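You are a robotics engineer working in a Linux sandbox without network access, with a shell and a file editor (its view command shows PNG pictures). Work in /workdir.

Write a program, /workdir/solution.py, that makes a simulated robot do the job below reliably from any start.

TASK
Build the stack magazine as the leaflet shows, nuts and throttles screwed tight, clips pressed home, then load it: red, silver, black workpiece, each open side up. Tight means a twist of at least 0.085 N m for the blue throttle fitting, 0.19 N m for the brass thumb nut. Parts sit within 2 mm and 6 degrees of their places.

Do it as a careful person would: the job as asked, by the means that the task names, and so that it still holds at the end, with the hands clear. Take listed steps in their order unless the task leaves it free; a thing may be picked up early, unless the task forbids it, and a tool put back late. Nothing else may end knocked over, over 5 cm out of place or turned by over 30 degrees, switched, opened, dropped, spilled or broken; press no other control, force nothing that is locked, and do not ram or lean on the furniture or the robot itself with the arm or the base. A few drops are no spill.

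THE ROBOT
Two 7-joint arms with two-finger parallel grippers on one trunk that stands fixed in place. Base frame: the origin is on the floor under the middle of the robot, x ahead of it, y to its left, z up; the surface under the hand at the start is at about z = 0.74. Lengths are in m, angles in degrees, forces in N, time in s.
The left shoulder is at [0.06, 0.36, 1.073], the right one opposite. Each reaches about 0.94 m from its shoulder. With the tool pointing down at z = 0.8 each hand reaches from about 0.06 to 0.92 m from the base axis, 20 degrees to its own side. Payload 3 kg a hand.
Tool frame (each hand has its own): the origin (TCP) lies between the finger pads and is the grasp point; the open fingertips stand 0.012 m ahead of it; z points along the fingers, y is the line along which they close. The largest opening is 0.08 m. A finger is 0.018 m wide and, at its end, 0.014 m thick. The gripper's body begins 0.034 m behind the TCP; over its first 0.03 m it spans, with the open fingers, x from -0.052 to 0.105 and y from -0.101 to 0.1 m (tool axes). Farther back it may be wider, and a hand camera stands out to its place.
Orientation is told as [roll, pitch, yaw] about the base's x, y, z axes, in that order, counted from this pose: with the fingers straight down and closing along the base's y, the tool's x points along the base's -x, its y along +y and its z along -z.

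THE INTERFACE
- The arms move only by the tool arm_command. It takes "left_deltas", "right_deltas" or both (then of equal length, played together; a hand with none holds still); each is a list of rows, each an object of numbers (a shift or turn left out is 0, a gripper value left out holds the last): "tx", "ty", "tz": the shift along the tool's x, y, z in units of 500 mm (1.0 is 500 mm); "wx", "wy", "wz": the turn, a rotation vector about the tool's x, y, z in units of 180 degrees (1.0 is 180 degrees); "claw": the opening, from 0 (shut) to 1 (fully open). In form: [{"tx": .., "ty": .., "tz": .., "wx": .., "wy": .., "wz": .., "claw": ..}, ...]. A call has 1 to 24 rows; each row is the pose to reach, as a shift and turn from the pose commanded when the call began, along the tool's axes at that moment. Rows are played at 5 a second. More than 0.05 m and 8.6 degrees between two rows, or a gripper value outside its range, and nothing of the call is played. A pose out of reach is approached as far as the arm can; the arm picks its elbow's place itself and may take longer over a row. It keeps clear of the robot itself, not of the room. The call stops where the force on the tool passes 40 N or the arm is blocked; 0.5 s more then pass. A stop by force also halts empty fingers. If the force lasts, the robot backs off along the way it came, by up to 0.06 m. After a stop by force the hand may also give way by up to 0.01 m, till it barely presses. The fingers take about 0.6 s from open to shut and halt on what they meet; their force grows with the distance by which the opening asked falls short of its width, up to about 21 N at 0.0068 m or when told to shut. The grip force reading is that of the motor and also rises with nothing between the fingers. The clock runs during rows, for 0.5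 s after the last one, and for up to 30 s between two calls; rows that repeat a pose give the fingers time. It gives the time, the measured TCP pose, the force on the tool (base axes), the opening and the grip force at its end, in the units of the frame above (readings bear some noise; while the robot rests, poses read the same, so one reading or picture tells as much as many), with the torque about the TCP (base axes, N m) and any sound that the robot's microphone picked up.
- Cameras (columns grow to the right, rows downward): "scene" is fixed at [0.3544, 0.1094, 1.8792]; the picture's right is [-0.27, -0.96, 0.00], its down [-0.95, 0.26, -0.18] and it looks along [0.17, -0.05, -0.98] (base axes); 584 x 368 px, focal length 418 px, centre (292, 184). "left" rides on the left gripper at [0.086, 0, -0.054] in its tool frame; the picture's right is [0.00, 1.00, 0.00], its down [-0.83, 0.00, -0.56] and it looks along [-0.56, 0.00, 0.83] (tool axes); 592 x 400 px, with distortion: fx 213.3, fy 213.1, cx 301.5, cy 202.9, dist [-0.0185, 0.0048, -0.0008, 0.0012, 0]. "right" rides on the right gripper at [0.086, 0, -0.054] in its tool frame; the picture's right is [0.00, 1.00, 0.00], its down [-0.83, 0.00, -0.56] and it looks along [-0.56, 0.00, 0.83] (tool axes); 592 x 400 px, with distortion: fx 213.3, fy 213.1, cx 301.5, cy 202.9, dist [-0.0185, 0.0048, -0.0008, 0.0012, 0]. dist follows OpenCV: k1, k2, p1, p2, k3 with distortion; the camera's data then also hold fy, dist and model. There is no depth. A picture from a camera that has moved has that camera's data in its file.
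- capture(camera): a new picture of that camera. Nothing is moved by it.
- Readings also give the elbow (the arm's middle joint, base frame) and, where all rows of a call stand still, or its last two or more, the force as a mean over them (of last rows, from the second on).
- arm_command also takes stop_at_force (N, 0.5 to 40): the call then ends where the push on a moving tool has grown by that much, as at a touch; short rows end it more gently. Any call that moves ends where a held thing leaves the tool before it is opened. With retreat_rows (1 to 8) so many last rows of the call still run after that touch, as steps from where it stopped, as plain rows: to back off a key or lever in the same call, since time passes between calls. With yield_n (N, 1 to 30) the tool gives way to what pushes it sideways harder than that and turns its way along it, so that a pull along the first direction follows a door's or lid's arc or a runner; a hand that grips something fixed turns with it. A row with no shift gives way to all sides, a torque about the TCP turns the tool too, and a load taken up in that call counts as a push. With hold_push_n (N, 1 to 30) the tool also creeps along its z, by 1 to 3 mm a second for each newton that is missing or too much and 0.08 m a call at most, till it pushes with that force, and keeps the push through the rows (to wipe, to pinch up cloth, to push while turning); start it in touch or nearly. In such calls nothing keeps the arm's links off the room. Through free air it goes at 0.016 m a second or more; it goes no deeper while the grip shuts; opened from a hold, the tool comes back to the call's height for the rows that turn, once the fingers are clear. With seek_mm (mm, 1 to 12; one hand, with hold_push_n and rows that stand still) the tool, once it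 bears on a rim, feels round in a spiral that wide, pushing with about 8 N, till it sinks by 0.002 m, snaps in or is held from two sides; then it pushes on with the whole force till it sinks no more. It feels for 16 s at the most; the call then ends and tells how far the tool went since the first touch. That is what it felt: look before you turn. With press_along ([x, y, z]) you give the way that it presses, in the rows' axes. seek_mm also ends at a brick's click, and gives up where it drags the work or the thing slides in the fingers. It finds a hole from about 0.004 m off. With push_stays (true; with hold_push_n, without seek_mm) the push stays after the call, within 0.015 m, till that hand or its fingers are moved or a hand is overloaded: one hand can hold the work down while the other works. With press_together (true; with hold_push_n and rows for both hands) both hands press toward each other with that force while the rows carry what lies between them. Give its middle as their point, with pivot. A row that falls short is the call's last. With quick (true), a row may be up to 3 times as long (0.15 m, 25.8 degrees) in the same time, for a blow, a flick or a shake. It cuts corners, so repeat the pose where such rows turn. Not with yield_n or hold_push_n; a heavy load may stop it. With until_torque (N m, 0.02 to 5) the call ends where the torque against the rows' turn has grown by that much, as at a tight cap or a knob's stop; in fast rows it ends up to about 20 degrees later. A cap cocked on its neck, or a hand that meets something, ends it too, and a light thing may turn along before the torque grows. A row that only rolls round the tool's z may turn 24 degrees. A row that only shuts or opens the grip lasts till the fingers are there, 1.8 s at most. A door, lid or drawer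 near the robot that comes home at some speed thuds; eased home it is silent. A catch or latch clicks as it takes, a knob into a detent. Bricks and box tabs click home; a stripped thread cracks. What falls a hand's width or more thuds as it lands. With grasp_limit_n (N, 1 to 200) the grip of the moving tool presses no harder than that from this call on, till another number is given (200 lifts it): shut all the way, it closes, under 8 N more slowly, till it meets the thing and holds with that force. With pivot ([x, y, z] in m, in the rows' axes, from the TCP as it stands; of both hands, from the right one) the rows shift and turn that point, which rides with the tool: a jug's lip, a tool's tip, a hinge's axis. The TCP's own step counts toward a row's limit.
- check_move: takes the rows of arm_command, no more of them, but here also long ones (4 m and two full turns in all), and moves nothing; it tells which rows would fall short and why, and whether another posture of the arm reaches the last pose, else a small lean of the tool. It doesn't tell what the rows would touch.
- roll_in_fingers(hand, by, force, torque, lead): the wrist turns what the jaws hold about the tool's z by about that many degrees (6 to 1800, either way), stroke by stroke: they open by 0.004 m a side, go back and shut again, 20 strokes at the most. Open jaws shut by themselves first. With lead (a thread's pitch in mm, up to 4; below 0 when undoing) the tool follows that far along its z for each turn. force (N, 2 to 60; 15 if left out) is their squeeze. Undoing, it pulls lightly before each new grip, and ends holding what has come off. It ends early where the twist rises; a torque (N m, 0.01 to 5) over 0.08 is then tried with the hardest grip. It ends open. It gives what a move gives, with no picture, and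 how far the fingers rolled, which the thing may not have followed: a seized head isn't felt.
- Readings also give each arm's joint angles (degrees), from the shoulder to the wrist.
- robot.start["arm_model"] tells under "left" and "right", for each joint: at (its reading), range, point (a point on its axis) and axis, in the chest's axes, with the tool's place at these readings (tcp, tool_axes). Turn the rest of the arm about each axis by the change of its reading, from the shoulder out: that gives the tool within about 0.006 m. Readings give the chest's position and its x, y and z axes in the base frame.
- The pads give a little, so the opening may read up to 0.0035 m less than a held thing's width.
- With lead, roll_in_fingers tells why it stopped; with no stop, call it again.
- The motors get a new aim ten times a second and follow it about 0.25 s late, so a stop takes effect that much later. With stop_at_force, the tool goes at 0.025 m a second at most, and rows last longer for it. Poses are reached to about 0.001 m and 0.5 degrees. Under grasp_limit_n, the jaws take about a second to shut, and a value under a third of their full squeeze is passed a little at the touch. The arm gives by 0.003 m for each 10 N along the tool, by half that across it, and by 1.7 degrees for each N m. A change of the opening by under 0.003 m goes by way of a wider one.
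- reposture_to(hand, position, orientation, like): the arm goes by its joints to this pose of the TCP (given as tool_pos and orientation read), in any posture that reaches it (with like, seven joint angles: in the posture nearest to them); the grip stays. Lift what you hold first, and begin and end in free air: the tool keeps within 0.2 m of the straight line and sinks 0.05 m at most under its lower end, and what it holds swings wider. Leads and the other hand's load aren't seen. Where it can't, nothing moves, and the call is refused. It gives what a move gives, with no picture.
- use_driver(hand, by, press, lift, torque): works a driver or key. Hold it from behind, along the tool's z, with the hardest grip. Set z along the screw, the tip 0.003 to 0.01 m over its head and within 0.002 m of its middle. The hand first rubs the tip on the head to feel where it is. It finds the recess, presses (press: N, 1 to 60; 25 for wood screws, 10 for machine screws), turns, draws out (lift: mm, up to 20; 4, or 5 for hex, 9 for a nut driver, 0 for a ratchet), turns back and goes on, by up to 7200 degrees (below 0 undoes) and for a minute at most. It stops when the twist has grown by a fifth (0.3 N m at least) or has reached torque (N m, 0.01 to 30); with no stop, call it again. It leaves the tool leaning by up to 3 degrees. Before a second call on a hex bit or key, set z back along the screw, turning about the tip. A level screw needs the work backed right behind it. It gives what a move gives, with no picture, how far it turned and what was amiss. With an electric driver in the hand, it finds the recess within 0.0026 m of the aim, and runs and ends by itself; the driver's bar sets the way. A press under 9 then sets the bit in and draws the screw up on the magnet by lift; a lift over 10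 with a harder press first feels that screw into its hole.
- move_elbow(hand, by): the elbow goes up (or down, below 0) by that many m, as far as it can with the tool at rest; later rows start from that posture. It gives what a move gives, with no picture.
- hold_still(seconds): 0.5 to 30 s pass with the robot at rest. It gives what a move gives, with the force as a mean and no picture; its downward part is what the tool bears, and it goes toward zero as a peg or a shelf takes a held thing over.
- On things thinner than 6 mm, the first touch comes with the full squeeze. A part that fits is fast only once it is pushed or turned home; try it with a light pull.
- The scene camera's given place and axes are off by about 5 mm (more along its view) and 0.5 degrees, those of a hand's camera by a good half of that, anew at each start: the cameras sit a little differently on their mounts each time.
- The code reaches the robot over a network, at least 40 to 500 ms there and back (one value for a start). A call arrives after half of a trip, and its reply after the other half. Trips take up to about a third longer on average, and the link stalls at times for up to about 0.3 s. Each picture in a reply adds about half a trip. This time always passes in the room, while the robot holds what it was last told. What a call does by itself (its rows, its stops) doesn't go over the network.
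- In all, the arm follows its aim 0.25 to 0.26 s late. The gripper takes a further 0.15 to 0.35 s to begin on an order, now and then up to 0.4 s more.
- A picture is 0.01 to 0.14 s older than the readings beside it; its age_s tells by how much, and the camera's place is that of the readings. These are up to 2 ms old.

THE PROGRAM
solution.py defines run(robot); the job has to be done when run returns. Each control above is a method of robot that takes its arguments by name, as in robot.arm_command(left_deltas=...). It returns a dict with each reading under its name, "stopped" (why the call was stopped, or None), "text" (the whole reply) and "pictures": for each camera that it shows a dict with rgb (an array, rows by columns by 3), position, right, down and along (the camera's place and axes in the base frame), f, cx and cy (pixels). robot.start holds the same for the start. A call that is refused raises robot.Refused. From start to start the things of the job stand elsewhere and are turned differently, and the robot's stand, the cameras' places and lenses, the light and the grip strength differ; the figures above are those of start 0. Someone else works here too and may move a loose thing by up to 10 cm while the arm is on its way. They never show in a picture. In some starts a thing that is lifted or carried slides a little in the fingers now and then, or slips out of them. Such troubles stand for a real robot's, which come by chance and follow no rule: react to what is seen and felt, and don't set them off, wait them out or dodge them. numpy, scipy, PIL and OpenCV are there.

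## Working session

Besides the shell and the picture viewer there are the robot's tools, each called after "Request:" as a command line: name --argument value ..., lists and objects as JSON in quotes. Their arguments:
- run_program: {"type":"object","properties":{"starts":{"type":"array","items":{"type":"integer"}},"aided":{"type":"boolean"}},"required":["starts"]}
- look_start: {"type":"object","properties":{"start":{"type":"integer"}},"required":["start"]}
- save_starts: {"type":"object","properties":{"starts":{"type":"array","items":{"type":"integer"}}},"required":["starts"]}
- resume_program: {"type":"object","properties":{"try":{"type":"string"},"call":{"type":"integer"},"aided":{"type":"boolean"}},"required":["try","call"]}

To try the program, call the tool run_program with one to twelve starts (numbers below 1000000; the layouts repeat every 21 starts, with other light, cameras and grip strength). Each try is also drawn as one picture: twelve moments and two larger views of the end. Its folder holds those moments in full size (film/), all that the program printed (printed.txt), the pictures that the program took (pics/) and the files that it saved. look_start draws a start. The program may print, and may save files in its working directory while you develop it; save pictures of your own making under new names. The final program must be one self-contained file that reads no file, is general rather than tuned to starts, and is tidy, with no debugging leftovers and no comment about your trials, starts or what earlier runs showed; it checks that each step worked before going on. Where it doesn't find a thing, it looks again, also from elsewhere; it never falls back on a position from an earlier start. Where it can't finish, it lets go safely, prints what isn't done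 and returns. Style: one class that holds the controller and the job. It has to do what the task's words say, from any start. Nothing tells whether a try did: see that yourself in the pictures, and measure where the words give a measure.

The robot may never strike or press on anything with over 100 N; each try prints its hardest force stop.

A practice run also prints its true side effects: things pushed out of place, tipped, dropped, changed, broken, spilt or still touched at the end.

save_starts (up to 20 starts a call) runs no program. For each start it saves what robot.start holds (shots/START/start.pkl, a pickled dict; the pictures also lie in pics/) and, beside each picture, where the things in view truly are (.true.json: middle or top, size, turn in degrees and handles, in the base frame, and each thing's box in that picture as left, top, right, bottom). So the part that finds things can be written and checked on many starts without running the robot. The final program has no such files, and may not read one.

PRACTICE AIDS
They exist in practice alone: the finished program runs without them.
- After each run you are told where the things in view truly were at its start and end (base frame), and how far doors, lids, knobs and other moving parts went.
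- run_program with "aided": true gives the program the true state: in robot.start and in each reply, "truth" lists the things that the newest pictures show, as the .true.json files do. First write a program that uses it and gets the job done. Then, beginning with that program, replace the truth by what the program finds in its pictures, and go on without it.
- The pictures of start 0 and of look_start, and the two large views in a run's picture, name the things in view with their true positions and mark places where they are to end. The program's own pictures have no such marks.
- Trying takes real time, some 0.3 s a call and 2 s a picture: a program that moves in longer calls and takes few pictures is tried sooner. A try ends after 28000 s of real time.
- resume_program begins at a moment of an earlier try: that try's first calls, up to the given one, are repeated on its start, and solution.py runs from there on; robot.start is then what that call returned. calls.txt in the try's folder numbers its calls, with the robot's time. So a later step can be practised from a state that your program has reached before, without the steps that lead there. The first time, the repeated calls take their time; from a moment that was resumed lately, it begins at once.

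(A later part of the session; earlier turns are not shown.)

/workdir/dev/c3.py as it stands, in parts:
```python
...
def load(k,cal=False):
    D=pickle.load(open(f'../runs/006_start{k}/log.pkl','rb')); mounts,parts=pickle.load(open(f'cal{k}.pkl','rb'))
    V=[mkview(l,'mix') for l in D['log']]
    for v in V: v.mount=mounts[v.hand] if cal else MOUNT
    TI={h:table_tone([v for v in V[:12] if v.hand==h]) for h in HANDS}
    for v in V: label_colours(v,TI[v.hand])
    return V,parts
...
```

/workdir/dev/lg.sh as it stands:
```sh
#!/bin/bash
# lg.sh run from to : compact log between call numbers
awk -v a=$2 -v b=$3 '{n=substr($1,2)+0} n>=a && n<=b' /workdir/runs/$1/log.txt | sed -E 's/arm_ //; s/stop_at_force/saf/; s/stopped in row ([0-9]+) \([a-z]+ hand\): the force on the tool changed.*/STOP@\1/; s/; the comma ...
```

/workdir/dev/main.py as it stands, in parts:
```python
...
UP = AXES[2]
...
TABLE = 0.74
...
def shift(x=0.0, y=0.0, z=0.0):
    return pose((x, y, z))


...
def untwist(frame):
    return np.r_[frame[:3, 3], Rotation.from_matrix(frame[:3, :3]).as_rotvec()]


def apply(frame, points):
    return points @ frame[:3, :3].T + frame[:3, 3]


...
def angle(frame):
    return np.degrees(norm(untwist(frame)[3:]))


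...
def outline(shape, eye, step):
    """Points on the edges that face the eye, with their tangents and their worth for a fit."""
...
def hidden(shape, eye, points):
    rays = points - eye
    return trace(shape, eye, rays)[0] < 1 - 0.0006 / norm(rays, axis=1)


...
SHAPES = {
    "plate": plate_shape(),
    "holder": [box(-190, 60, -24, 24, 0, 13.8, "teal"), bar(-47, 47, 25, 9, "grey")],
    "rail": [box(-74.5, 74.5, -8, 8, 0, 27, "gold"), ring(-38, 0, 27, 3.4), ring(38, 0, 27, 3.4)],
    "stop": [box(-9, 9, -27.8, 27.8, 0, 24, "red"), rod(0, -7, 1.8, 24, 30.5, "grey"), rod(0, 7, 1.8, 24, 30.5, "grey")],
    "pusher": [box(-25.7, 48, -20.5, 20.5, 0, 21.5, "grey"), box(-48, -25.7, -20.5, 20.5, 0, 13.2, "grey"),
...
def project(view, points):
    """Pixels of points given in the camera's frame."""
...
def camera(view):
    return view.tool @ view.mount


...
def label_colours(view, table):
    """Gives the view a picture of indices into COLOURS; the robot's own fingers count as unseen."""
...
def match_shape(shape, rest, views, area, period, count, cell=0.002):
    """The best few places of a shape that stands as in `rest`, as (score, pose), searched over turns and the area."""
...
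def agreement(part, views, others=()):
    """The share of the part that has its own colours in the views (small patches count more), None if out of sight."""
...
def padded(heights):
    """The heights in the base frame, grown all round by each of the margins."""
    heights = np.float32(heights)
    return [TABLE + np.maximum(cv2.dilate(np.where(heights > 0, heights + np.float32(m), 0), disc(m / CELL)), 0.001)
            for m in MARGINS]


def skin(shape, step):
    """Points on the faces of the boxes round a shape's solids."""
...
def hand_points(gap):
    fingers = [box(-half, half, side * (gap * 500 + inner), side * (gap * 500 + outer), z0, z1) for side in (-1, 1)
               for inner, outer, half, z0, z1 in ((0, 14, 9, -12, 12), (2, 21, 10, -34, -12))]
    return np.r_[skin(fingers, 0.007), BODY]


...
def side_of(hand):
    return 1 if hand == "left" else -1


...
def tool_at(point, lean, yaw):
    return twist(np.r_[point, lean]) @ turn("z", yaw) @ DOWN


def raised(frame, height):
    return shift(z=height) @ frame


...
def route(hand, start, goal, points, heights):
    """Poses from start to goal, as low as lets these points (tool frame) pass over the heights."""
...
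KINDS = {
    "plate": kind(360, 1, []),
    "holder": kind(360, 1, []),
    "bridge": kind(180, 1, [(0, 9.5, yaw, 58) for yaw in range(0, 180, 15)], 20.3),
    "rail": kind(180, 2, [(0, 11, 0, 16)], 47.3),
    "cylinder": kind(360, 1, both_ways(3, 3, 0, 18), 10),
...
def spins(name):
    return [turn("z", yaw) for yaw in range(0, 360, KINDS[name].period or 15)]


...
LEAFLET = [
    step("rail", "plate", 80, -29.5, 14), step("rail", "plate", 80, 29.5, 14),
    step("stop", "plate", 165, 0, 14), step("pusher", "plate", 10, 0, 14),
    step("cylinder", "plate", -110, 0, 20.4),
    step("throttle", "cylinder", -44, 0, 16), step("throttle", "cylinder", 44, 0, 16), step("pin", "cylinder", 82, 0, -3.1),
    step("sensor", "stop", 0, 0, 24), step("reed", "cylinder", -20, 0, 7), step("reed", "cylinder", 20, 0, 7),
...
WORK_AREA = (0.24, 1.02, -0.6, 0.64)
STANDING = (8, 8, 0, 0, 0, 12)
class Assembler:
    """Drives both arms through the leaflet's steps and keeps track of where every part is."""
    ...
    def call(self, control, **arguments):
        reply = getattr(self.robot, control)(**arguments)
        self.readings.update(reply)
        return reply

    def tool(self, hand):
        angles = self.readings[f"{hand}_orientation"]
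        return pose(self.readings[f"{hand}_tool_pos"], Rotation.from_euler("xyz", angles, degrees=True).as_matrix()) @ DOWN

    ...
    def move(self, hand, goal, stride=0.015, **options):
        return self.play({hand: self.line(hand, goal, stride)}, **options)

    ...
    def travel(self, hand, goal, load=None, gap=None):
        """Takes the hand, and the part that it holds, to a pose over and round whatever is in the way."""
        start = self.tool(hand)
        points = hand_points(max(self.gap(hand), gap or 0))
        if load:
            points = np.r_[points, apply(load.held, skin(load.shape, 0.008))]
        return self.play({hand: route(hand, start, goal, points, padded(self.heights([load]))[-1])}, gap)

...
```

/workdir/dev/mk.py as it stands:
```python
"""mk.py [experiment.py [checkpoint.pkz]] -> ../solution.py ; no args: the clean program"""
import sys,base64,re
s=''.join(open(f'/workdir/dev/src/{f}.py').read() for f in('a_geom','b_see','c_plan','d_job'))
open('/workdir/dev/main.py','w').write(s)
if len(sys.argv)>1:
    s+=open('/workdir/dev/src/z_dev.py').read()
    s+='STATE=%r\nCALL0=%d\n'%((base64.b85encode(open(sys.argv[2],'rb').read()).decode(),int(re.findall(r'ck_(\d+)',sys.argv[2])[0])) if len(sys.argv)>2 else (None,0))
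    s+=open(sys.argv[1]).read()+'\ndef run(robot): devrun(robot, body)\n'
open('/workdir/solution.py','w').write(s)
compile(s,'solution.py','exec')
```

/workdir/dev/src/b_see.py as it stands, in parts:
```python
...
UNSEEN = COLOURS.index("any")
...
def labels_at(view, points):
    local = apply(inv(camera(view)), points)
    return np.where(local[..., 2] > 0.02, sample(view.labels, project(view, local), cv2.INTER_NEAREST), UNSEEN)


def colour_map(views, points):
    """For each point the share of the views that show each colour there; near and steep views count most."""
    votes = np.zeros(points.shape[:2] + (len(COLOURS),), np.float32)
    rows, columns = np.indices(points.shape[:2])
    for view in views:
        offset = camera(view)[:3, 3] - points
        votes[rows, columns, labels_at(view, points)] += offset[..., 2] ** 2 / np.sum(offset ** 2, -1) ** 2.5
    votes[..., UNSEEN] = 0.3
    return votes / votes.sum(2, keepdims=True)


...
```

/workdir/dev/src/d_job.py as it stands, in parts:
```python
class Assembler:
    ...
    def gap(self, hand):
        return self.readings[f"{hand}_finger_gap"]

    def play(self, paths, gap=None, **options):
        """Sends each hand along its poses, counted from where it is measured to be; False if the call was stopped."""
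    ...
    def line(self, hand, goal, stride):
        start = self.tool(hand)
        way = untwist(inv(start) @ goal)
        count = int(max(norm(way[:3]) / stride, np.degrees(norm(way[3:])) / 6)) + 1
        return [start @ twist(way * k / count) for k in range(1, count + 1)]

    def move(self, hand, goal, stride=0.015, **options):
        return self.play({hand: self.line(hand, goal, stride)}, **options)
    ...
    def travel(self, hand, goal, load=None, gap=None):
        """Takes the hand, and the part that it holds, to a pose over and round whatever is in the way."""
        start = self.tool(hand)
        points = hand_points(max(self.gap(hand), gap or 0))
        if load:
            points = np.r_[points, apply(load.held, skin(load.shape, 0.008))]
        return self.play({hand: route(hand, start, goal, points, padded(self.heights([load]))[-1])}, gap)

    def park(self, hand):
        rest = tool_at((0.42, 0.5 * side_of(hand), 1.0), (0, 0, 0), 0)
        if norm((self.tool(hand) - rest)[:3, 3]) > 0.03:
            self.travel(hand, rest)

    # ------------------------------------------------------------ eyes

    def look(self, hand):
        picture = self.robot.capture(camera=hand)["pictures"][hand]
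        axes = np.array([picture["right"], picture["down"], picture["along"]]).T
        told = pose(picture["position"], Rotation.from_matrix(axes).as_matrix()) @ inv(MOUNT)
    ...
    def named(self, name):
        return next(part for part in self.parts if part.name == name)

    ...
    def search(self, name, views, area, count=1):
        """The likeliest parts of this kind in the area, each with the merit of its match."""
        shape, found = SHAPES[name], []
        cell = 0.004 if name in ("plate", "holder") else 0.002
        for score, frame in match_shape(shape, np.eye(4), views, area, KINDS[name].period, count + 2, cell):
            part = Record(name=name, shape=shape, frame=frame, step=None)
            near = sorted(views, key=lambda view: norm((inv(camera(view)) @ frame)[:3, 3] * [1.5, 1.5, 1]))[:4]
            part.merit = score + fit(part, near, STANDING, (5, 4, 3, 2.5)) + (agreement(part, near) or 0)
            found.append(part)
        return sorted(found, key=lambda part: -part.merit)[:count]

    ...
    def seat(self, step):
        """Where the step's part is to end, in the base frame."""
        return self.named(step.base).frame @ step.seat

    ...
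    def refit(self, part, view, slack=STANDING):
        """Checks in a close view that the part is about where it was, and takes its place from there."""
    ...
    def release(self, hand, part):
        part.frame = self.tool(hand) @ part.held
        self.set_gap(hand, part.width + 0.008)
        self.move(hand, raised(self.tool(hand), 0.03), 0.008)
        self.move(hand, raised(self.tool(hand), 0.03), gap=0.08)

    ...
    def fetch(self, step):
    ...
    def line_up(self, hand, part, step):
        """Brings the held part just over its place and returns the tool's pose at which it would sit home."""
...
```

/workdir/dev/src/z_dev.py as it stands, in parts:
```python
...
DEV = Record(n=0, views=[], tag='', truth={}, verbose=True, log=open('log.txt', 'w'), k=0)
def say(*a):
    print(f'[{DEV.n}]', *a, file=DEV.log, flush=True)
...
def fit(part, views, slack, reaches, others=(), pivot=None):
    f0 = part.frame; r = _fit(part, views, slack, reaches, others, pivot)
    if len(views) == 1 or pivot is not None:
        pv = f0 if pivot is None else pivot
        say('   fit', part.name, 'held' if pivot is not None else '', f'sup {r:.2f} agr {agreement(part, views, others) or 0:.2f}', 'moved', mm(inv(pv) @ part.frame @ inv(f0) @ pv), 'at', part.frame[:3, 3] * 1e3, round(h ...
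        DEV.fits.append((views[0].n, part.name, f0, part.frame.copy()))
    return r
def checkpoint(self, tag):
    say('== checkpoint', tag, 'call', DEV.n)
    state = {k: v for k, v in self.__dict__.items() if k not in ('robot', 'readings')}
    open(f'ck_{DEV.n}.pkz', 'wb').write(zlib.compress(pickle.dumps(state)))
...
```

```bash
cd /workdir; grep -E "arm_ l ([6-9]|[12][0-9]) " runs/007_start1/log.txt | sed -E 's/ F .*gap/ gap/; s/ +/ /g' | cut -c1-200 | head -50
```

```text
[1] 2s arm_ l 9 {'gap': 80.0} at [ 379.4 419.3 1046.3] [0. 0. 0.] gap 79.9 0.0
[4] 5s arm_ l 8 {'gap': 80.0} at [ 383. 169.6 1044.5] [0.1 0. 0. ] gap 79.9 0.0
[7] 7s arm_ l 7 {'gap': 80.0} at [ 578.8 170.8 1043.3] [0. 0. 0.] gap 79.9 0.0
[10] 9s arm_ l 6 {'gap': 80.0} at [ 759.2 170.1 1044.2] [0. 0. 0.] gap 79.9 0.0
[13] 11s arm_ l 7 {'gap': 80.0} at [ 759.9 409.7 1046.2] [0. 0. 0.] gap 79.9 0.1
[16] 14s arm_ l 6 {'gap': 80.0} at [ 578.6 422.5 1044.1] [0. 0. 0.] gap 79.9 0.1
[19] 23s arm_ l 17 at [663.2 147.6 880.5] [ 0. 0.3 74.7] gap 79.9 0.1
[21] 27s arm_ l 14 at [661.6 140.3 880.4] [ 0. -0.1 0. ] gap 79.9 0.0
[23] 31s arm_ l 14 at [660.7 189.2 881.4] [ 0.2 0.3 -74.7] gap 79.9 0.1
[25] 36s arm_ l 18 at [420.4 500.6 998.8] [-0.1 0. -0.1] gap 79.9 0.1
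[33] 86s arm_ l 20 {'gap': 80.0} at [439.1 278.9 823.1] [ -0.2 -0.4 -100.9] gap 79.9 0.2
[40] 96s arm_ l 15 at [639.4 -39.6 844.4] [ 0.1 0.1 -91. ] gap 15.7 38.0
[44] 103s arm_ l 14 {'stop_at_force': 6} at [639.6 -39.7 777.8] [ 0. 0.1 -90.5] gap 15.7 38.9 stopped in row 14 (left hand): the force on the tool changed by as much as was asked; the commanded pose n
[49] 114s arm_ l 24 {'gap': 80.0} at [884.6 302.5 886.9] [ 17.1 28.6 177. ] gap 79.9 0.1
[52] 121s arm_ l 24 at [837.2 379.4 913.3] [ 1.7 -8.3 -47.5] gap 79.9 0.0
[53] 123s arm_ l 10 at [821.8 405.6 920.1] [ 0.1 0. -0.1] gap 79.9 0.0
[55] 126s arm_ l 9 at [813.8 204.3 920.6] [0. 0. 0.] gap 79.9 0.0
[57] 130s arm_ l 12 {'gap': 80.0} at [875.7 403.3 824.8] [ -8.6 -19.9 -12.4] gap 79.9 0.1
[64] 142s arm_ l 19 at [521.7 217.5 796. ] [ -0.1 -19.8 0.3] gap 16.0 39.2
[71] 153s arm_ l 13 at [418.6 500. 999.3] [ 0.3 -0.3 0. ] gap 80.0 0.0
[90] 195s arm_ l 16 {'gap': 80.0} at [744.2 319.5 819.6] [ -0.1 0.3 -49.9] gap 80.0 0.0
[97] 206s arm_ l 12 at [559.6 101. 788.7] [ -0.1 0. -30.1] gap 55.7 39.0
[104] 216s arm_ l 16 at [419.6 500.7 999.6] [ 0. -0.4 0. ] gap 79.8 0.0
[122] 250s arm_ l 12 {'gap': 80.0} at [632.3 362.8 818.2] [ 0.1 0. 24.7] gap 79.8 0.2
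[129] 263s arm_ l 24 at [670.7 49. 822.7] [ -0.3 0.2 -90.6] gap 40.5 38.5
[134] 270s arm_ l 9 {'stop_at_force': 6} at [671. 47.4 772.6] [ -0.9 0. -90.6] gap 40.5 38.9 stopped in row 9 (left hand): the force on the tool changed by as much as was asked; the commanded pose now
[139] 277s arm_ l 12 {'gap': 80.0} at [561.9 355.2 817.6] [ -0.2 0. -93.3] gap 79.8 0.1
[146] 287s arm_ l 10 at [671.8 148.9 806.4] [ -0.1 -0.3 -91. ] gap 16.7 39.3
```

```bash
cd /workdir; cat > dev/e3.py <<'E'
def body(A):
    h='left'
    A.move(h,raised(A.tool(h),0.06))
    r=A.call('move_elbow',hand=h,by=0.4); say(r['text'][-300:]); say(r['left_elbow'],r['left_joint angles'])
    r=A.call('move_elbow',hand=h,by=0.4); say(r['left_elbow'],r['left_joint angles'])
    r=A.call('reposture_to',hand=h,position=list(r['left_tool_pos']),orientation=list(r['left_orientation']),like=[35,20,0,110,0,70,-50]); say(r['text'][-300:]); say(r['left_elbow'],r['left_joint angles'])
    for x,y,yaw in ((.42,.5,0),(.6,-.1,-90),(.42,.5,0),(.6,-.1,-90),(.85,.4,0),(.4,.2,-100),(.6,-.1,-90),(.75,.3,20),(.65,0,-90)):
        A.travel(h,tool_at((x,y,.9),(0,0,0),yaw)); say(A.readings['left_elbow'],A.readings['left_joint angles'])
E
python3 dev/mk.py dev/e3.py runs/007_start1/ck_154.pkz
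```

```text
(no output)
```

Request:
resume_program --try "007_start1" --call 154 --aided true

```text
start 1: the program ran to its end; ended at 350 s after 13 calls; force stops 0; side effects: none; picture: runs/010_start1/film.png
truly, at the start (base frame, m): feeder base plate middle [0.67, 0.041, 0.771], turned -91.0 degrees; gold guide rail middle [0.883, 0.305, 0.753], turned -11.0 degrees; gold guide rail middle [0.439, 0.279, 0.753], turned -101.0 degrees; white pusher middle [0.649, 0.369, 0.751], turned 24.0 degrees; orange link pin middle [0.755, 0.137, 0.756], turned -103.0 degrees; red end stop middle [0.744, 0.319, 0.756], turned 130.0 degrees; blue tube bridge middle [0.72, -0.25, 0.75], turned -90.0 degrees; clear magazine tube middle [0.598, -0.197, 0.775], turned 1.0 degrees; red workpiece middle [0.721, -0.402, 0.752], turned 114.0 degrees; silver workpiece middle [0.443, -0.259, 0.752], turned 83.0 degrees; black workpiece middle [0.571, -0.133, 0.752], turned -178.0 degrees; push cylinder middle [0.561, 0.34, 0.751], turned -93.0 degrees; blue throttle fitting middle [0.588, -0.079, 0.757], turned -112.0 degrees; blue throttle fitting middle [0.43, 0.004, 0.757], turned -101.0 degrees; black reed switch middle [0.485, 0.0, 0.772], turned -88.0 degrees; black reed switch middle [0.487, -0.046, 0.772], turned -88.0 degrees
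truly, at the end (base frame, m): feeder base plate middle [0.67, 0.041, 0.771], turned -91.0 degrees; gold guide rail middle [0.699, -0.039, 0.767], turned -91.0 degrees; gold guide rail middle [0.64, -0.039, 0.767], turned -91.0 degrees; white pusher middle [0.67, 0.031, 0.765], turned -91.0 degrees; orange link pin middle [0.755, 0.137, 0.756], turned -103.0 degrees; red end stop middle [0.667, -0.124, 0.77], turned 89.0 degrees; blue tube bridge middle [0.72, -0.25, 0.75], turned -90.0 degrees; clear magazine tube middle [0.598, -0.197, 0.775], turned 1.0 degrees; red workpiece middle [0.721, -0.402, 0.752], turned 114.0 degrees; silver workpiece middle [0.443, -0.259, 0.752], turned 83.0 degrees; black workpiece middle [0.571, -0.133, 0.752], turned -178.0 degrees; push cylinder middle [0.671, 0.133, 0.771], turned -91.0 degrees; blue throttle fitting middle [0.588, -0.079, 0.757], turned -112.0 degrees; blue throttle fitting middle [0.43, 0.004, 0.757], turned -101.0 degrees; black reed switch middle [0.485, 0.0, 0.772], turned -88.0 degrees; black reed switch middle [0.487, -0.046, 0.772], turned -88.0 degrees
```

```bash
cd /workdir; sed -E 's/ F .*gap/ gap/; s/ +/ /g' runs/010_start1/log.txt | cut -c1-250 | grep -v "^right\|^chest"
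```

```text
[155] 298s arm_ l 5 at [670.4 148.4 896.8] [ -0.2 -0.1 -90.8] gap 79.9 0.1 | q 
[156] 299s move l 0 {'hand': 'left', 'by': 0.4} at [670.4 148.3 896.7] [ -0.2 -0.1 -90.9] gap 79.9 0.0 left hand out of reach, approached as far as the arm can: row 1 | q [162, -37, -138, 104, -31, 52, -53]
[156] , -0.4]
[156] [0.3036, 0.3836, 1.2854] [162.0, -37.0, -138.2, 103.7, -30.6, 51.5, -53.0]
[157] 300s move l 0 {'hand': 'left', 'by': 0.4} at [670.3 148.2 896.7] [ -0.2 -0.1 -90.9] gap 79.9 0.1 left hand out of reach, approached as far as the arm can: row 1 | q [162, -37, -138, 104, -31, 52, -53]
[157] [0.3036, 0.3836, 1.2854] [162.0, -37.0, -138.1, 103.7, -30.8, 51.5, -52.9]
[158] 305s repo l 0 {'hand': 'left', 'position': [0.6703, 0.1482, 0.8967], 'orientation': [-0.2, -0.1, -90.9], 'like': [35, 20, 0, 110, 0, 70, -50]} at [670.5 148.2 896.9] [ -0.1 0.1 -91. ] gap 79.9 0.0 | q 
[158] -0.2, -0.3]
[158] [0.279, 0.2987, 1.309] [14.4, 28.8, 5.2, 105.1, -3.6, 46.4, -69.5]
[159] 310s arm_ l 20 at [419.5 500.4 899.5] [-0.4 0. -0.1] gap 79.9 0.1 | q [-6, -9, -17, 158, -4, 30, -19]
[159] [0.0872, 0.3859, 1.3976] [-5.7, -8.8, -16.7, 158.4, -4.2, 30.3, -18.6]
[160] 315s arm_ l 24 at [ 603.3 -100.9 897.6] [ -0.3 0.2 -89.6] gap 79.9 0.0 | q [30, 41, 12, 86, -10, 55, -44]
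[160] [0.2788, 0.211, 1.2563] [30.4, 40.6, 12.5, 85.7, -9.9, 55.1, -43.8]
[161] 321s arm_ l 24 at [420.4 501.5 898.9] [-0.1 -0.3 -0.1] gap 79.9 0.0 | q [-6, -9, -16, 158, -4, 30, -18]
[161] [0.088, 0.3852, 1.3991] [-6.2, -8.7, -16.2, 158.5, -4.5, 29.6, -18.4]
[162] 326s arm_ l 24 at [ 599.1 -100.8 897.8] [ -0.2 0.2 -90.1] gap 79.9 0.0 | q [30, 40, 12, 87, -10, 54, -44]
[162] [0.2805, 0.2098, 1.2626] [30.5, 39.9, 12.5, 87.0, -9.8, 54.4, -44.1]
[163] 331s arm_ l 23 at [850.7 400.3 900.4] [-0.2 -0.1 0.1] gap 79.9 0.1 | q [1, 60, -8, 50, 7, 70, -5]
[163] [0.3757, 0.3644, 1.1635] [0.8, 59.9, -7.5, 50.2, 7.1, 70.1, -5.3]
[164] 336s arm_ l 22 at [399.4 200.4 900.1] [ 0. 0.1 -100.2] gap 79.9 0.0 | q [15, -11, 11, 160, 4, 30, -78]
[164] [0.0764, 0.3414, 1.3996] [15.2, -10.6, 10.8, 160.5, 3.7, 30.0, -77.6]
[165] 340s arm_ l 13 at [601.1 -99.5 899.2] [ -0.1 0. -90.2] gap 79.9 0.0 | q [30, 40, 14, 87, -11, 55, -44]
[165] [0.2808, 0.214, 1.261] [29.5, 40.0, 13.6, 86.8, -10.6, 54.6, -44.0]
[166] 345s arm_ l 23 at [746.5 300.7 900.3] [-0.1 -0.1 20.3] gap 79.9 0.0 | q [15, 36, -12, 94, 9, 52, 20]
[166] [0.3031, 0.3113, 1.2812] [15.3, 35.9, -12.2, 93.5, 9.2, 51.5, 19.9]
[167] 350s arm_ l 21 at [649.9 0.7 899.7] [ 0. 0.2 -90. ] gap 79.9 0.0 | q [21, 36, 12, 93, -9, 52, -53]
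[167] [0.2882, 0.2548, 1.2784] [21.1, 36.3, 12.2, 92.8, -9.4, 52.0, -53.1]
[167] end 349.8 24
```

```bash
cd /workdir; cat > dev/off.py <<'E'
"""offline helpers for runs made with the dev harness"""
import sys,pickle,zlib,time,os
os.chdir('/workdir/dev')
for f in('a_geom','b_see','c_plan','d_job'): exec(open(f'src/{f}.py').read())
np.set_printoptions(suppress=True,linewidth=200,precision=2)
def mm(T): return untwist(T)*[1e3,1e3,1e3,57.296,57.296,57.296]
def loadrun(run,label=True,only=None):
    D=pickle.load(open(f'../runs/{run}/dev.pkl','rb')); V=[]
    for d in D['views']:
        if only is not None and d['n'] not in only: continue
        im=np.float32(cv2.imdecode(d['png'],1)); fx,fy,cx,cy,dist=d['intr']
        v=Record(n=d['n'],hand=d['hand'],tool=d['tool'],mount=D['mounts'][d['hand']],gap=d['gap'],image=im,level=float(np.median(im)),fx=fx,fy=fy,cx=cx,cy=cy,dist=dist,parts=d['parts'])
        if label: label_colours(v,D['tones'][v.hand])
        V.append(v)
    return D,V
def state(path): return pickle.loads(zlib.decompress(open('../runs/'+path,'rb').read()))
def draw(v,parts=(),s=2,crop=None,gain=None):
    g=gain or 235/np.percentile(v.image,99.5)
    im=cv2.resize(np.uint8(np.clip(v.image*g,0,255)),None,fx=s,fy=s,interpolation=cv2.INTER_CUBIC)
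    for name,F in parts:
        sh=SHAPES[name] if isinstance(name,str) else name
        seen=inv(camera(v))@F; eye=inv(seen)[:3,3]
        if norm(eye)>.6: continue
        P,_,_=outline(sh,eye,max(.001,.012*norm(eye))); P=P[~hidden(sh,eye,P)]; L=apply(seen,P); L=L[L[:,2]>.02]
        for x,y in (project(v,L)+.5)*s-.5:
            if 0<=x<im.shape[1]-1 and 0<=y<im.shape[0]-1: im[int(round(y)),int(round(x))]=(255,0,255)
    if crop: im=im[crop[1]*s:crop[3]*s,crop[0]*s:crop[2]*s]
    cv2.putText(im,str(getattr(v,'n','')),(3,14),0,.5,(255,255,0),1)
    return im
def mont(name,ims,cols):
    h=max(i.shape[0] for i in ims); w=max(i.shape[1] for i in ims); rows=-(-len(ims)//cols)
    M=np.zeros((rows*h,cols*w,3),np.uint8)
    for k,i in enumerate(ims): M[k//cols*h:k//cols*h+i.shape[0],k%cols*w:k%cols*w+i.shape[1]]=i
    cv2.imwrite(f'/workdir/v/{name}.png',M[...,::-1])
E
cat > dev/t1.py <<'E'
exec(open('/workdir/dev/off.py').read())
D,V=loadrun('007_start1'); S=state('007_start1/ck_32.pkz')
A=Assembler(Record(start={})); views=V[:18]
for name in('throttle','pin','nut'):
  for score,frame in match_shape(SHAPES[name],np.eye(4),views,WORK_AREA,0,6):
    part=Record(name=name,shape=SHAPES[name],frame=frame)
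    near=sorted(views,key=lambda view:norm((inv(camera(view))@frame)[:3,3]*[1.5,1.5,1]))[:4]
    print(name,frame[:3,3]*1e3,round(score,2),round(fit(part,near,STANDING,(5,4,3,2.5)),2),agreement(part,near),[v.n for v in near])
D,V=loadrun('007_start10',False)
for k,h in D['truth'].items():
    if 'thrott' in k:
        for x in h: print(x)
E
export OMP_NUM_THREADS=1 OPENBLAS_NUM_THREADS=1; python3 dev/t1.py | head -90
```

```text
throttle [588. -78. 740.] 0.74 0.65 0.566028276179753 [29, 27, 31, 20]
throttle [430.   4. 740.] 0.61 0.0 None [29, 27, 22, 20]
throttle [ 580. -130.  740.] 0.33 0.24 0.34176248596688164 [31, 29, 27, 9]
throttle [484. -46. 740.] 0.28 0.15 0.2844945529585583 [29, 27, 31, 20]
throttle [ 562. -132.  740.] 0.27 0.23 0.34814104373695587 [31, 29, 27, 9]
throttle [486.   2. 740.] 0.25 0.23 0.3159072123088243 [29, 27, 22, 20]
pin [754. 136. 740.] 1.02 0.76 0.6979393663739162 [20, 22, 24, 27]
pin [588. -78. 740.] 0.22 0.39 0.03394665936648532 [29, 27, 31, 20]
pin [430.   6. 740.] 0.16 0.0 None [29, 27, 22, 20]
pin [ 618. -198.  740.] 0.13 0.03 0.0 [31, 29, 27, 9]
pin [454. 346. 740.] 0.13 0.33 0.0 [24, 2, 22, 17]
pin [ 430. -494.  740.] 0.13 0.12 0.0 [3, 18, 31, 6]
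nut [ 802. -328.  740.] 0.91 0.77 0.6218905472636815 [31, 15, 12, 27]
nut [ 572. -272.  740.] 0.9 0.7 0.36964415395787953 [31, 29, 27, 9]
nut [ 596. -440.  740.] 0.48 0.23 0.3786407766990291 [18, 31, 15, 3]
nut [ 602. -382.  740.] 0.48 0.24 0.4681528662420382 [18, 31, 15, 3]
nut [ 616. -440.  740.] 0.47 0.26 0.41968911917098445 [18, 15, 31, 3]
nut [ 618. -382.  740.] 0.45 0.24 0.4473229706390328 [31, 18, 15, 3]
(1, [0.473, 0.058, 0.757], 166.0, 0)
(1, [0.686, 0.301, 0.757], 179.0, 0)
(2, [0.473, 0.058, 0.757], 166.0, 0)
(2, [0.686, 0.301, 0.757], 179.0, 0)
(3, [0.473, 0.058, 0.757], 166.0, 0)
(3, [0.686, 0.301, 0.757], 179.0, 0)
(4, [0.473, 0.058, 0.757], 166.0, 0)
(4, [0.686, 0.301, 0.757], 179.0, 0)
(5, [0.473, 0.058, 0.757], 166.0, 0)
(5, [0.686, 0.301, 0.757], 179.0, 0)
(6, [0.473, 0.058, 0.757], 166.0, 0)
(6, [0.686, 0.301, 0.757], 179.0, 0)
(7, [0.473, 0.058, 0.757], 166.0, 0)
(7, [0.686, 0.301, 0.757], 179.0, 0)
(8, [0.473, 0.058, 0.757], 166.0, 0)
(8, [0.686, 0.301, 0.757], 179.0, 0)
(9, [0.473, 0.058, 0.757], 166.0, 0)
(9, [0.686, 0.301, 0.757], 179.0, 0)
(10, [0.473, 0.058, 0.757], 166.0, 0)
(10, [0.686, 0.301, 0.757], 179.0, 0)
(11, [0.473, 0.058, 0.757], 166.0, 0)
(11, [0.686, 0.301, 0.757], 179.0, 0)
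(12, [0.686, 0.301, 0.757], 179.0, 0)
(13, [0.686, 0.301, 0.757], 179.0, 0)
(14, [0.686, 0.301, 0.757], 179.0, 0)
(15, [0.686, 0.301, 0.757], 179.0, 0)
(16, [0.686, 0.301, 0.757], 179.0, 0)
(17, [0.473, 0.058, 0.757], 166.0, 0)
(17, [0.686, 0.301, 0.757], 179.0, 0)
(18, [0.473, 0.058, 0.757], 166.0, 0)
(18, [0.686, 0.301, 0.757], 179.0, 0)
(19, [0.473, 0.058, 0.757], 166.0, 0)
(19, [0.686, 0.301, 0.757], 179.0, 0)
(20, [0.473, 0.058, 0.757], 166.0, 0)
(20, [0.686, 0.301, 0.757], 179.0, 0)
(21, [0.473, 0.058, 0.757], 166.0, 0)
(21, [0.686, 0.301, 0.757], 179.0, 0)
(22, [0.473, 0.058, 0.757], 166.0, 0)
(22, [0.686, 0.301, 0.757], 179.0, 0)
(23, [0.473, 0.058, 0.757], 166.0, 0)
(23, [0.686, 0.301, 0.757], 179.0, 0)
(24, [0.473, 0.058, 0.757], 166.0, 0)
(24, [0.686, 0.301, 0.757], 179.0, 0)
(25, [0.473, 0.058, 0.757], 166.0, 0)
(25, [0.686, 0.301, 0.757], 179.0, 0)
(26, [0.473, 0.058, 0.757], 166.0, 0)
(26, [0.686, 0.301, 0.757], 179.0, 0)
(27, [0.473, 0.058, 0.757], 166.0, 0)
(27, [0.686, 0.301, 0.757], 179.0, 0)
(28, [0.473, 0.058, 0.757], 166.0, 0)
(28, [0.686, 0.301, 0.757], 179.0, 0)
(29, [0.473, 0.058, 0.757], 166.0, 0)
(29, [0.686, 0.301, 0.757], 179.0, 0)
(30, [0.473, 0.058, 0.757], 166.0, 0)
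(30, [0.686, 0.301, 0.757], 179.0, 0)
(31, [0.473, 0.058, 0.757], 166.0, 0)
(31, [0.686, 0.301, 0.757], 179.0, 0)
(32, [0.473, 0.058, 0.757], 166.0, 0)
(32, [0.686, 0.301, 0.757], 179.0, 0)
(33, [0.473, 0.058, 0.757], 166.0, 0)
(33, [0.686, 0.301, 0.757], 179.0, 0)
(34, [0.473, 0.058, 0.757], 166.0, 0)
(34, [0.686, 0.301, 0.757], 179.0, 0)
(35, [0.473, 0.058, 0.757], 166.0, 0)
(35, [0.686, 0.301, 0.757], 179.0, 0)
(36, [0.473, 0.058, 0.757], 166.0, 0)
(36, [0.686, 0.301, 0.757], 179.0, 0)
(37, [0.473, 0.058, 0.757], 166.0, 0)
(37, [0.686, 0.301, 0.757], 179.0, 0)
(38, [0.473, 0.058, 0.757], 166.0, 0)
(38, [0.686, 0.301, 0.757], 179.0, 0)
(39, [0.473, 0.058, 0.757], 166.0, 0)
```

```bash
cd /workdir; cat > dev/hist.py <<'E'
"""hist.py RUN [name]: changes in the true places"""
import sys,pickle,numpy as np
D=pickle.load(open(f'/workdir/runs/{sys.argv[1]}/dev.pkl','rb')); out=[]
for k,h in D['truth'].items():
    if len(sys.argv)>2 and sys.argv[2] not in k: continue
    seen=[]
    for n,c,y,t in h:
        s=(tuple(c),t)
        if not any(np.abs(np.array(c)-c0).max()<float(sys.argv[3] if len(sys.argv)>3 else .004) and abs((t or 0)-(t0 or 0))<5 for c0,t0 in seen): out.append((n,k,c,y,t)); seen.append(s)
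for o in sorted(out,key=lambda o:o[0]):
    if o[0]>1 or len(sys.argv)>2: print(*o)
E
python3 dev/hist.py 007_start10 thrott; n=$(python3 dev/hist.py 007_start10 thrott | tail -1 | cut -d' ' -f1); dev/lg.sh 007_start10 $((n-8)) $((n+1)) 170
```

```text
1 blue throttle fitting [0.473, 0.058, 0.757] 166.0 0
1 blue throttle fitting [0.686, 0.301, 0.757] 179.0 0
51 blue throttle fitting [0.712, 0.383, 0.749] 163.0 90
[43] 104s l 3 at [613.1 117.9 827.1] [-0.1 0.4 -86.7] F [-0.1,0.2,-1.7] M [-0.01,-0.03,-0.01] gap 15.7 43.3
[43] lined up,off [-0.2 0.12 0.13] [-0.08 -0.62 50.39]
[43] == checkpoint lined 0 rail call 43
[44] 105s l 14 saf: 6 at [613.9 117.9 823.3] [-0.1 0.4 -86.8] F [-0.3,0.1,-1.5] M [-0.02,0.0,0.0] gap 15.7 43.2 STOP@3
[44] down,off [0.72 -0.62 46.59]
[45] 110s l 3 hold_push_n: 10,seek_mm: 3 at [613.5 118.2 777.6] [-0.4 0.6 -87.4] F [-1.0,-0.2,0.8] M [-0.13,0.01,-0.03] gap 15.7 43.2 went [-0.0005,0.0004,-0.0456] stoppe
[45] seek,off [0.32 -0.32 0.89]
[46] 110s l 1 saf: 8 at [613.4 118.2 777.6] [-0.2 0.6 -87.4] F [-0.6,-0.4,5.8] M [-0.26,-0.04,0.08] gap 15.8 42.7
[46] down,off [0.22 -0.32 0.89]
[47] 112s l 1 gap: 24.0 at [613.4 118.2 777.6] [-0.1 0.6 -87.4] F [-0.5,0.5,0.3] M [0.01,0.0,0.0] gap 23.8 0.1
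[48] 114s l 4 at [614.9 118.5 803.4] [-0.1 0.6 -87.4] F [0.4,0.1,-0.3] M [0.0,0.0,-0.01] gap 23.8 0.0
[49] 116s l 3 gap: 80.0 at [615.1 119. 833.8] [-0.5 0.9 -87.4] F [-0.4,-0.1,0.2] M [0.03,0.03,0.01] gap 79.8 0.0
[50] fit plate sup 0.70 agr 0.96 moved [0.38 0.24 -0. -0. 0. -0.08] at [587.74 37.27 740. ] 93.0
[50] fit rail sup 0.83 agr 1.00 moved [0.67 0.22 0.39 -0. -0. -0.34] at [613.24 118.05 753.59] -87.3
[50] == checkpoint before 1 rail call 50
[51] 120s l 15 gap: 80.0 at [757.1 372.1 823.2] [0.3 -0.3 -114.6] F [0.2,0.3,0.7] M [0.01,0.02,0.02] gap 79.8 0.1
[52] fit rail sup 0.86 agr 0.98 moved [-0.33 0.11 -0. -0. 0. -0.01] at [759.22 371.42 740. ] 65.3
```

```bash
cd /workdir; python3 - <<'E'
import re
p='dev/src/d_job.py'; s=open(p).read()
s=s.replace('''            near = sorted(views, key=lambda view: norm((inv(camera(view)) @ frame)[:3, 3] * [1.5, 1.5, 1]))[:4]
''','''            near = nearest_views(views, frame)
''')
s=s.replace('''        start = self.tool(hand)
        points = hand_points(max(self.gap(hand), gap or 0))
        if load:
            points = np.r_[points, apply(load.held, skin(load.shape, 0.008))]
        return self.play({hand: route(hand, start, goal, points, padded(self.heights([load]))[-1])}, gap)
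''','''        points = hand_points(max(self.gap(hand), gap or 0))
        if load:
            points = np.r_[points, apply(load.held, skin(load.shape, 0.008))]
        heights = padded(self.heights([load]))[-1]
        for _ in range(3):
            if not self.play({hand: route(hand, self.tool(hand), goal, points, heights)}, gap):
                return False
            if abs(self.readings[f"{hand}_joint angles"][2]) < 45:
                return norm((self.tool(hand) - goal)[:3, 3]) < 0.008
            above = tool_at((0.58, 0.3 * side_of(hand), 1.0), (0, 0, 0), 0)
            self.play({hand: route(hand, self.tool(hand), above, points, heights)})
            self.call("reposture_to", hand=hand, position=above[:3, 3].tolist(), orientation=[0, 0, 0],
                      like=[7, 10, 0, 115, 0, 55, 7])
        return False
''')
s=s.replace("rest = tool_at((0.42, 0.5 * side_of(hand), 1.0), (0, 0, 0), 0)","rest = tool_at((0.54, 0.54 * side_of(hand), 1.02), (0, 0, 0), 0)")
open(p,'w').write(s)
p='dev/src/b_see.py'; s=open(p).read()
s=s.replace('''def colour_map(views, points):''','''def nearest_views(views, frame):
    """The four views that show this place best."""
    spot = frame[None, None, :3, 3] + 0.01 * UP
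    showing = [view for view in views if labels_at(view, spot)[0, 0] != UNSEEN]
    return sorted(showing, key=lambda view: norm((inv(camera(view)) @ frame)[:3, 3] * [1.5, 1.5, 1]))[:4]


def colour_map(views, points):''')
open(p,'w').write(s)
E
cat > dev/e2.py <<'E'
def body(A):
    if DEV.n==154:
        [p for p in A.parts if p.name=='throttle' and p.frame[1,3]<-.1][0].frame=shift(.43,.004,TABLE)
    for i,st in enumerate(LEAFLET):
        if any(p.step==i+1 for p in A.parts): continue
        checkpoint(A,f'before {i} {st.name}')
        hand,part=A.fetch(st)
        goal=A.line_up(hand,part,st)
        off=lambda t: say('   '+t+', off',(A.tool(hand)-goal)[:3,3]*1e3)
        off('lined up'); checkpoint(A,f'lined {i} {st.name}')
        screw=st.name in('nut','throttle'); wp='workp' in st.name
        A.move(hand,raised(goal,0 if wp else -0.006),0.004,stop_at_force=6); off('down')
        if (A.tool(hand)-goal)[2,3]>KINDS[st.name].entry-0.002:
            A.play({hand:[A.tool(hand)]*3},hold_push_n=10 if not wp else 4,seek_mm=2.5); off('seek')
        if st.name=='reed':
            A.move(hand,raised(goal,-0.008),0.004,stop_at_force=15); off('press')
        if screw:
            checkpoint(A,f'screw {i} {st.name}')
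            for _ in range(3):
                r=A.call('roll_in_fingers',hand=hand,by=720,torque=0.11 if st.name=='throttle' else 0.24,lead=1.0); off('roll'); say({k:v for k,v in r.items() if not k.startswith(('left','right','text','chest'))})
                if r['stopped']: break
        A.release(hand,part); part.step=i+1
        v=A.look(hand); A.refit(A.named('plate'),v); part.frame=A.seat(st)@min(spins(part.name),key=lambda s:angle(inv(A.seat(st)@s)@part.frame))
        if not wp: A.refit(part,v,(2,2,3,0,0,2))
        else: part.frame=raised(part.frame,-.08)
    checkpoint(A,'end')
E
python3 dev/mk.py dev/e2.py runs/007_start1/ck_154.pkz
```

```text
(no output)
```

Request:
resume_program --try "007_start1" --call 154 --aided true

```text
start 1: the program ran to its end; ended at 596 s after 76 calls; force stops 0; side effects: none; picture: runs/011_start1/film.png
truly, at the start (base frame, m): feeder base plate middle [0.67, 0.041, 0.771], turned -91.0 degrees; gold guide rail middle [0.883, 0.305, 0.753], turned -11.0 degrees; gold guide rail middle [0.439, 0.279, 0.753], turned -101.0 degrees; white pusher middle [0.649, 0.369, 0.751], turned 24.0 degrees; orange link pin middle [0.755, 0.137, 0.756], turned -103.0 degrees; red end stop middle [0.744, 0.319, 0.756], turned 130.0 degrees; blue tube bridge middle [0.72, -0.25, 0.75], turned -90.0 degrees; clear magazine tube middle [0.598, -0.197, 0.775], turned 1.0 degrees; red workpiece middle [0.721, -0.402, 0.752], turned 114.0 degrees; silver workpiece middle [0.443, -0.259, 0.752], turned 83.0 degrees; black workpiece middle [0.571, -0.133, 0.752], turned -178.0 degrees; push cylinder middle [0.561, 0.34, 0.751], turned -93.0 degrees; blue throttle fitting middle [0.588, -0.079, 0.757], turned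 -112.0 degrees; blue throttle fitting middle [0.43, 0.004, 0.757], turned -101.0 degrees; black reed switch middle [0.485, 0.0, 0.772], turned -88.0 degrees; black reed switch middle [0.487, -0.046, 0.772], turned -88.0 degrees
truly, at the end (base frame, m): feeder base plate middle [0.67, 0.041, 0.771], turned -91.0 degrees; gold guide rail middle [0.698, -0.039, 0.767], turned -91.0 degrees; gold guide rail middle [0.639, -0.038, 0.767], turned -91.0 degrees; white pusher middle [0.67, 0.031, 0.765], turned -90.0 degrees; orange link pin middle [0.67, 0.069, 0.774], turned 152.0 degrees; red end stop middle [0.667, -0.124, 0.77], turned 89.0 degrees; blue tube bridge middle [0.72, -0.25, 0.75], turned -90.0 degrees; clear magazine tube middle [0.598, -0.197, 0.775], turned 1.0 degrees; red workpiece middle [0.721, -0.402, 0.752], turned 114.0 degrees; silver workpiece middle [0.443, -0.259, 0.752], turned 83.0 degrees; black workpiece middle [0.571, -0.133, 0.752], turned -178.0 degrees; push cylinder middle [0.671, 0.133, 0.771], turned -91.0 degrees; blue throttle fitting middle [0.671, 0.107, 0.793], turned -77.0 degrees; blue throttle fitting middle [0.672, 0.195, 0.793], turned 10.0 degrees; black reed switch middle [0.485, 0.0, 0.772], turned -88.0 degrees; black reed switch middle [0.487, -0.046, 0.772], turned -88.0 degrees
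Traceback (most recent call last):
  File "solution.py", line 1073, in devrun
    try: body(A)
         ~~~~^^^
  File "solution.py", line 1086, in body
    hand,part=A.fetch(st)
              ~~~~~~~^^^^
  File "solution.py", line 1003, in fetch
    raise RuntimeError(f"could not pick up the {step.name}")
RuntimeError: could not pick up the sensor
```

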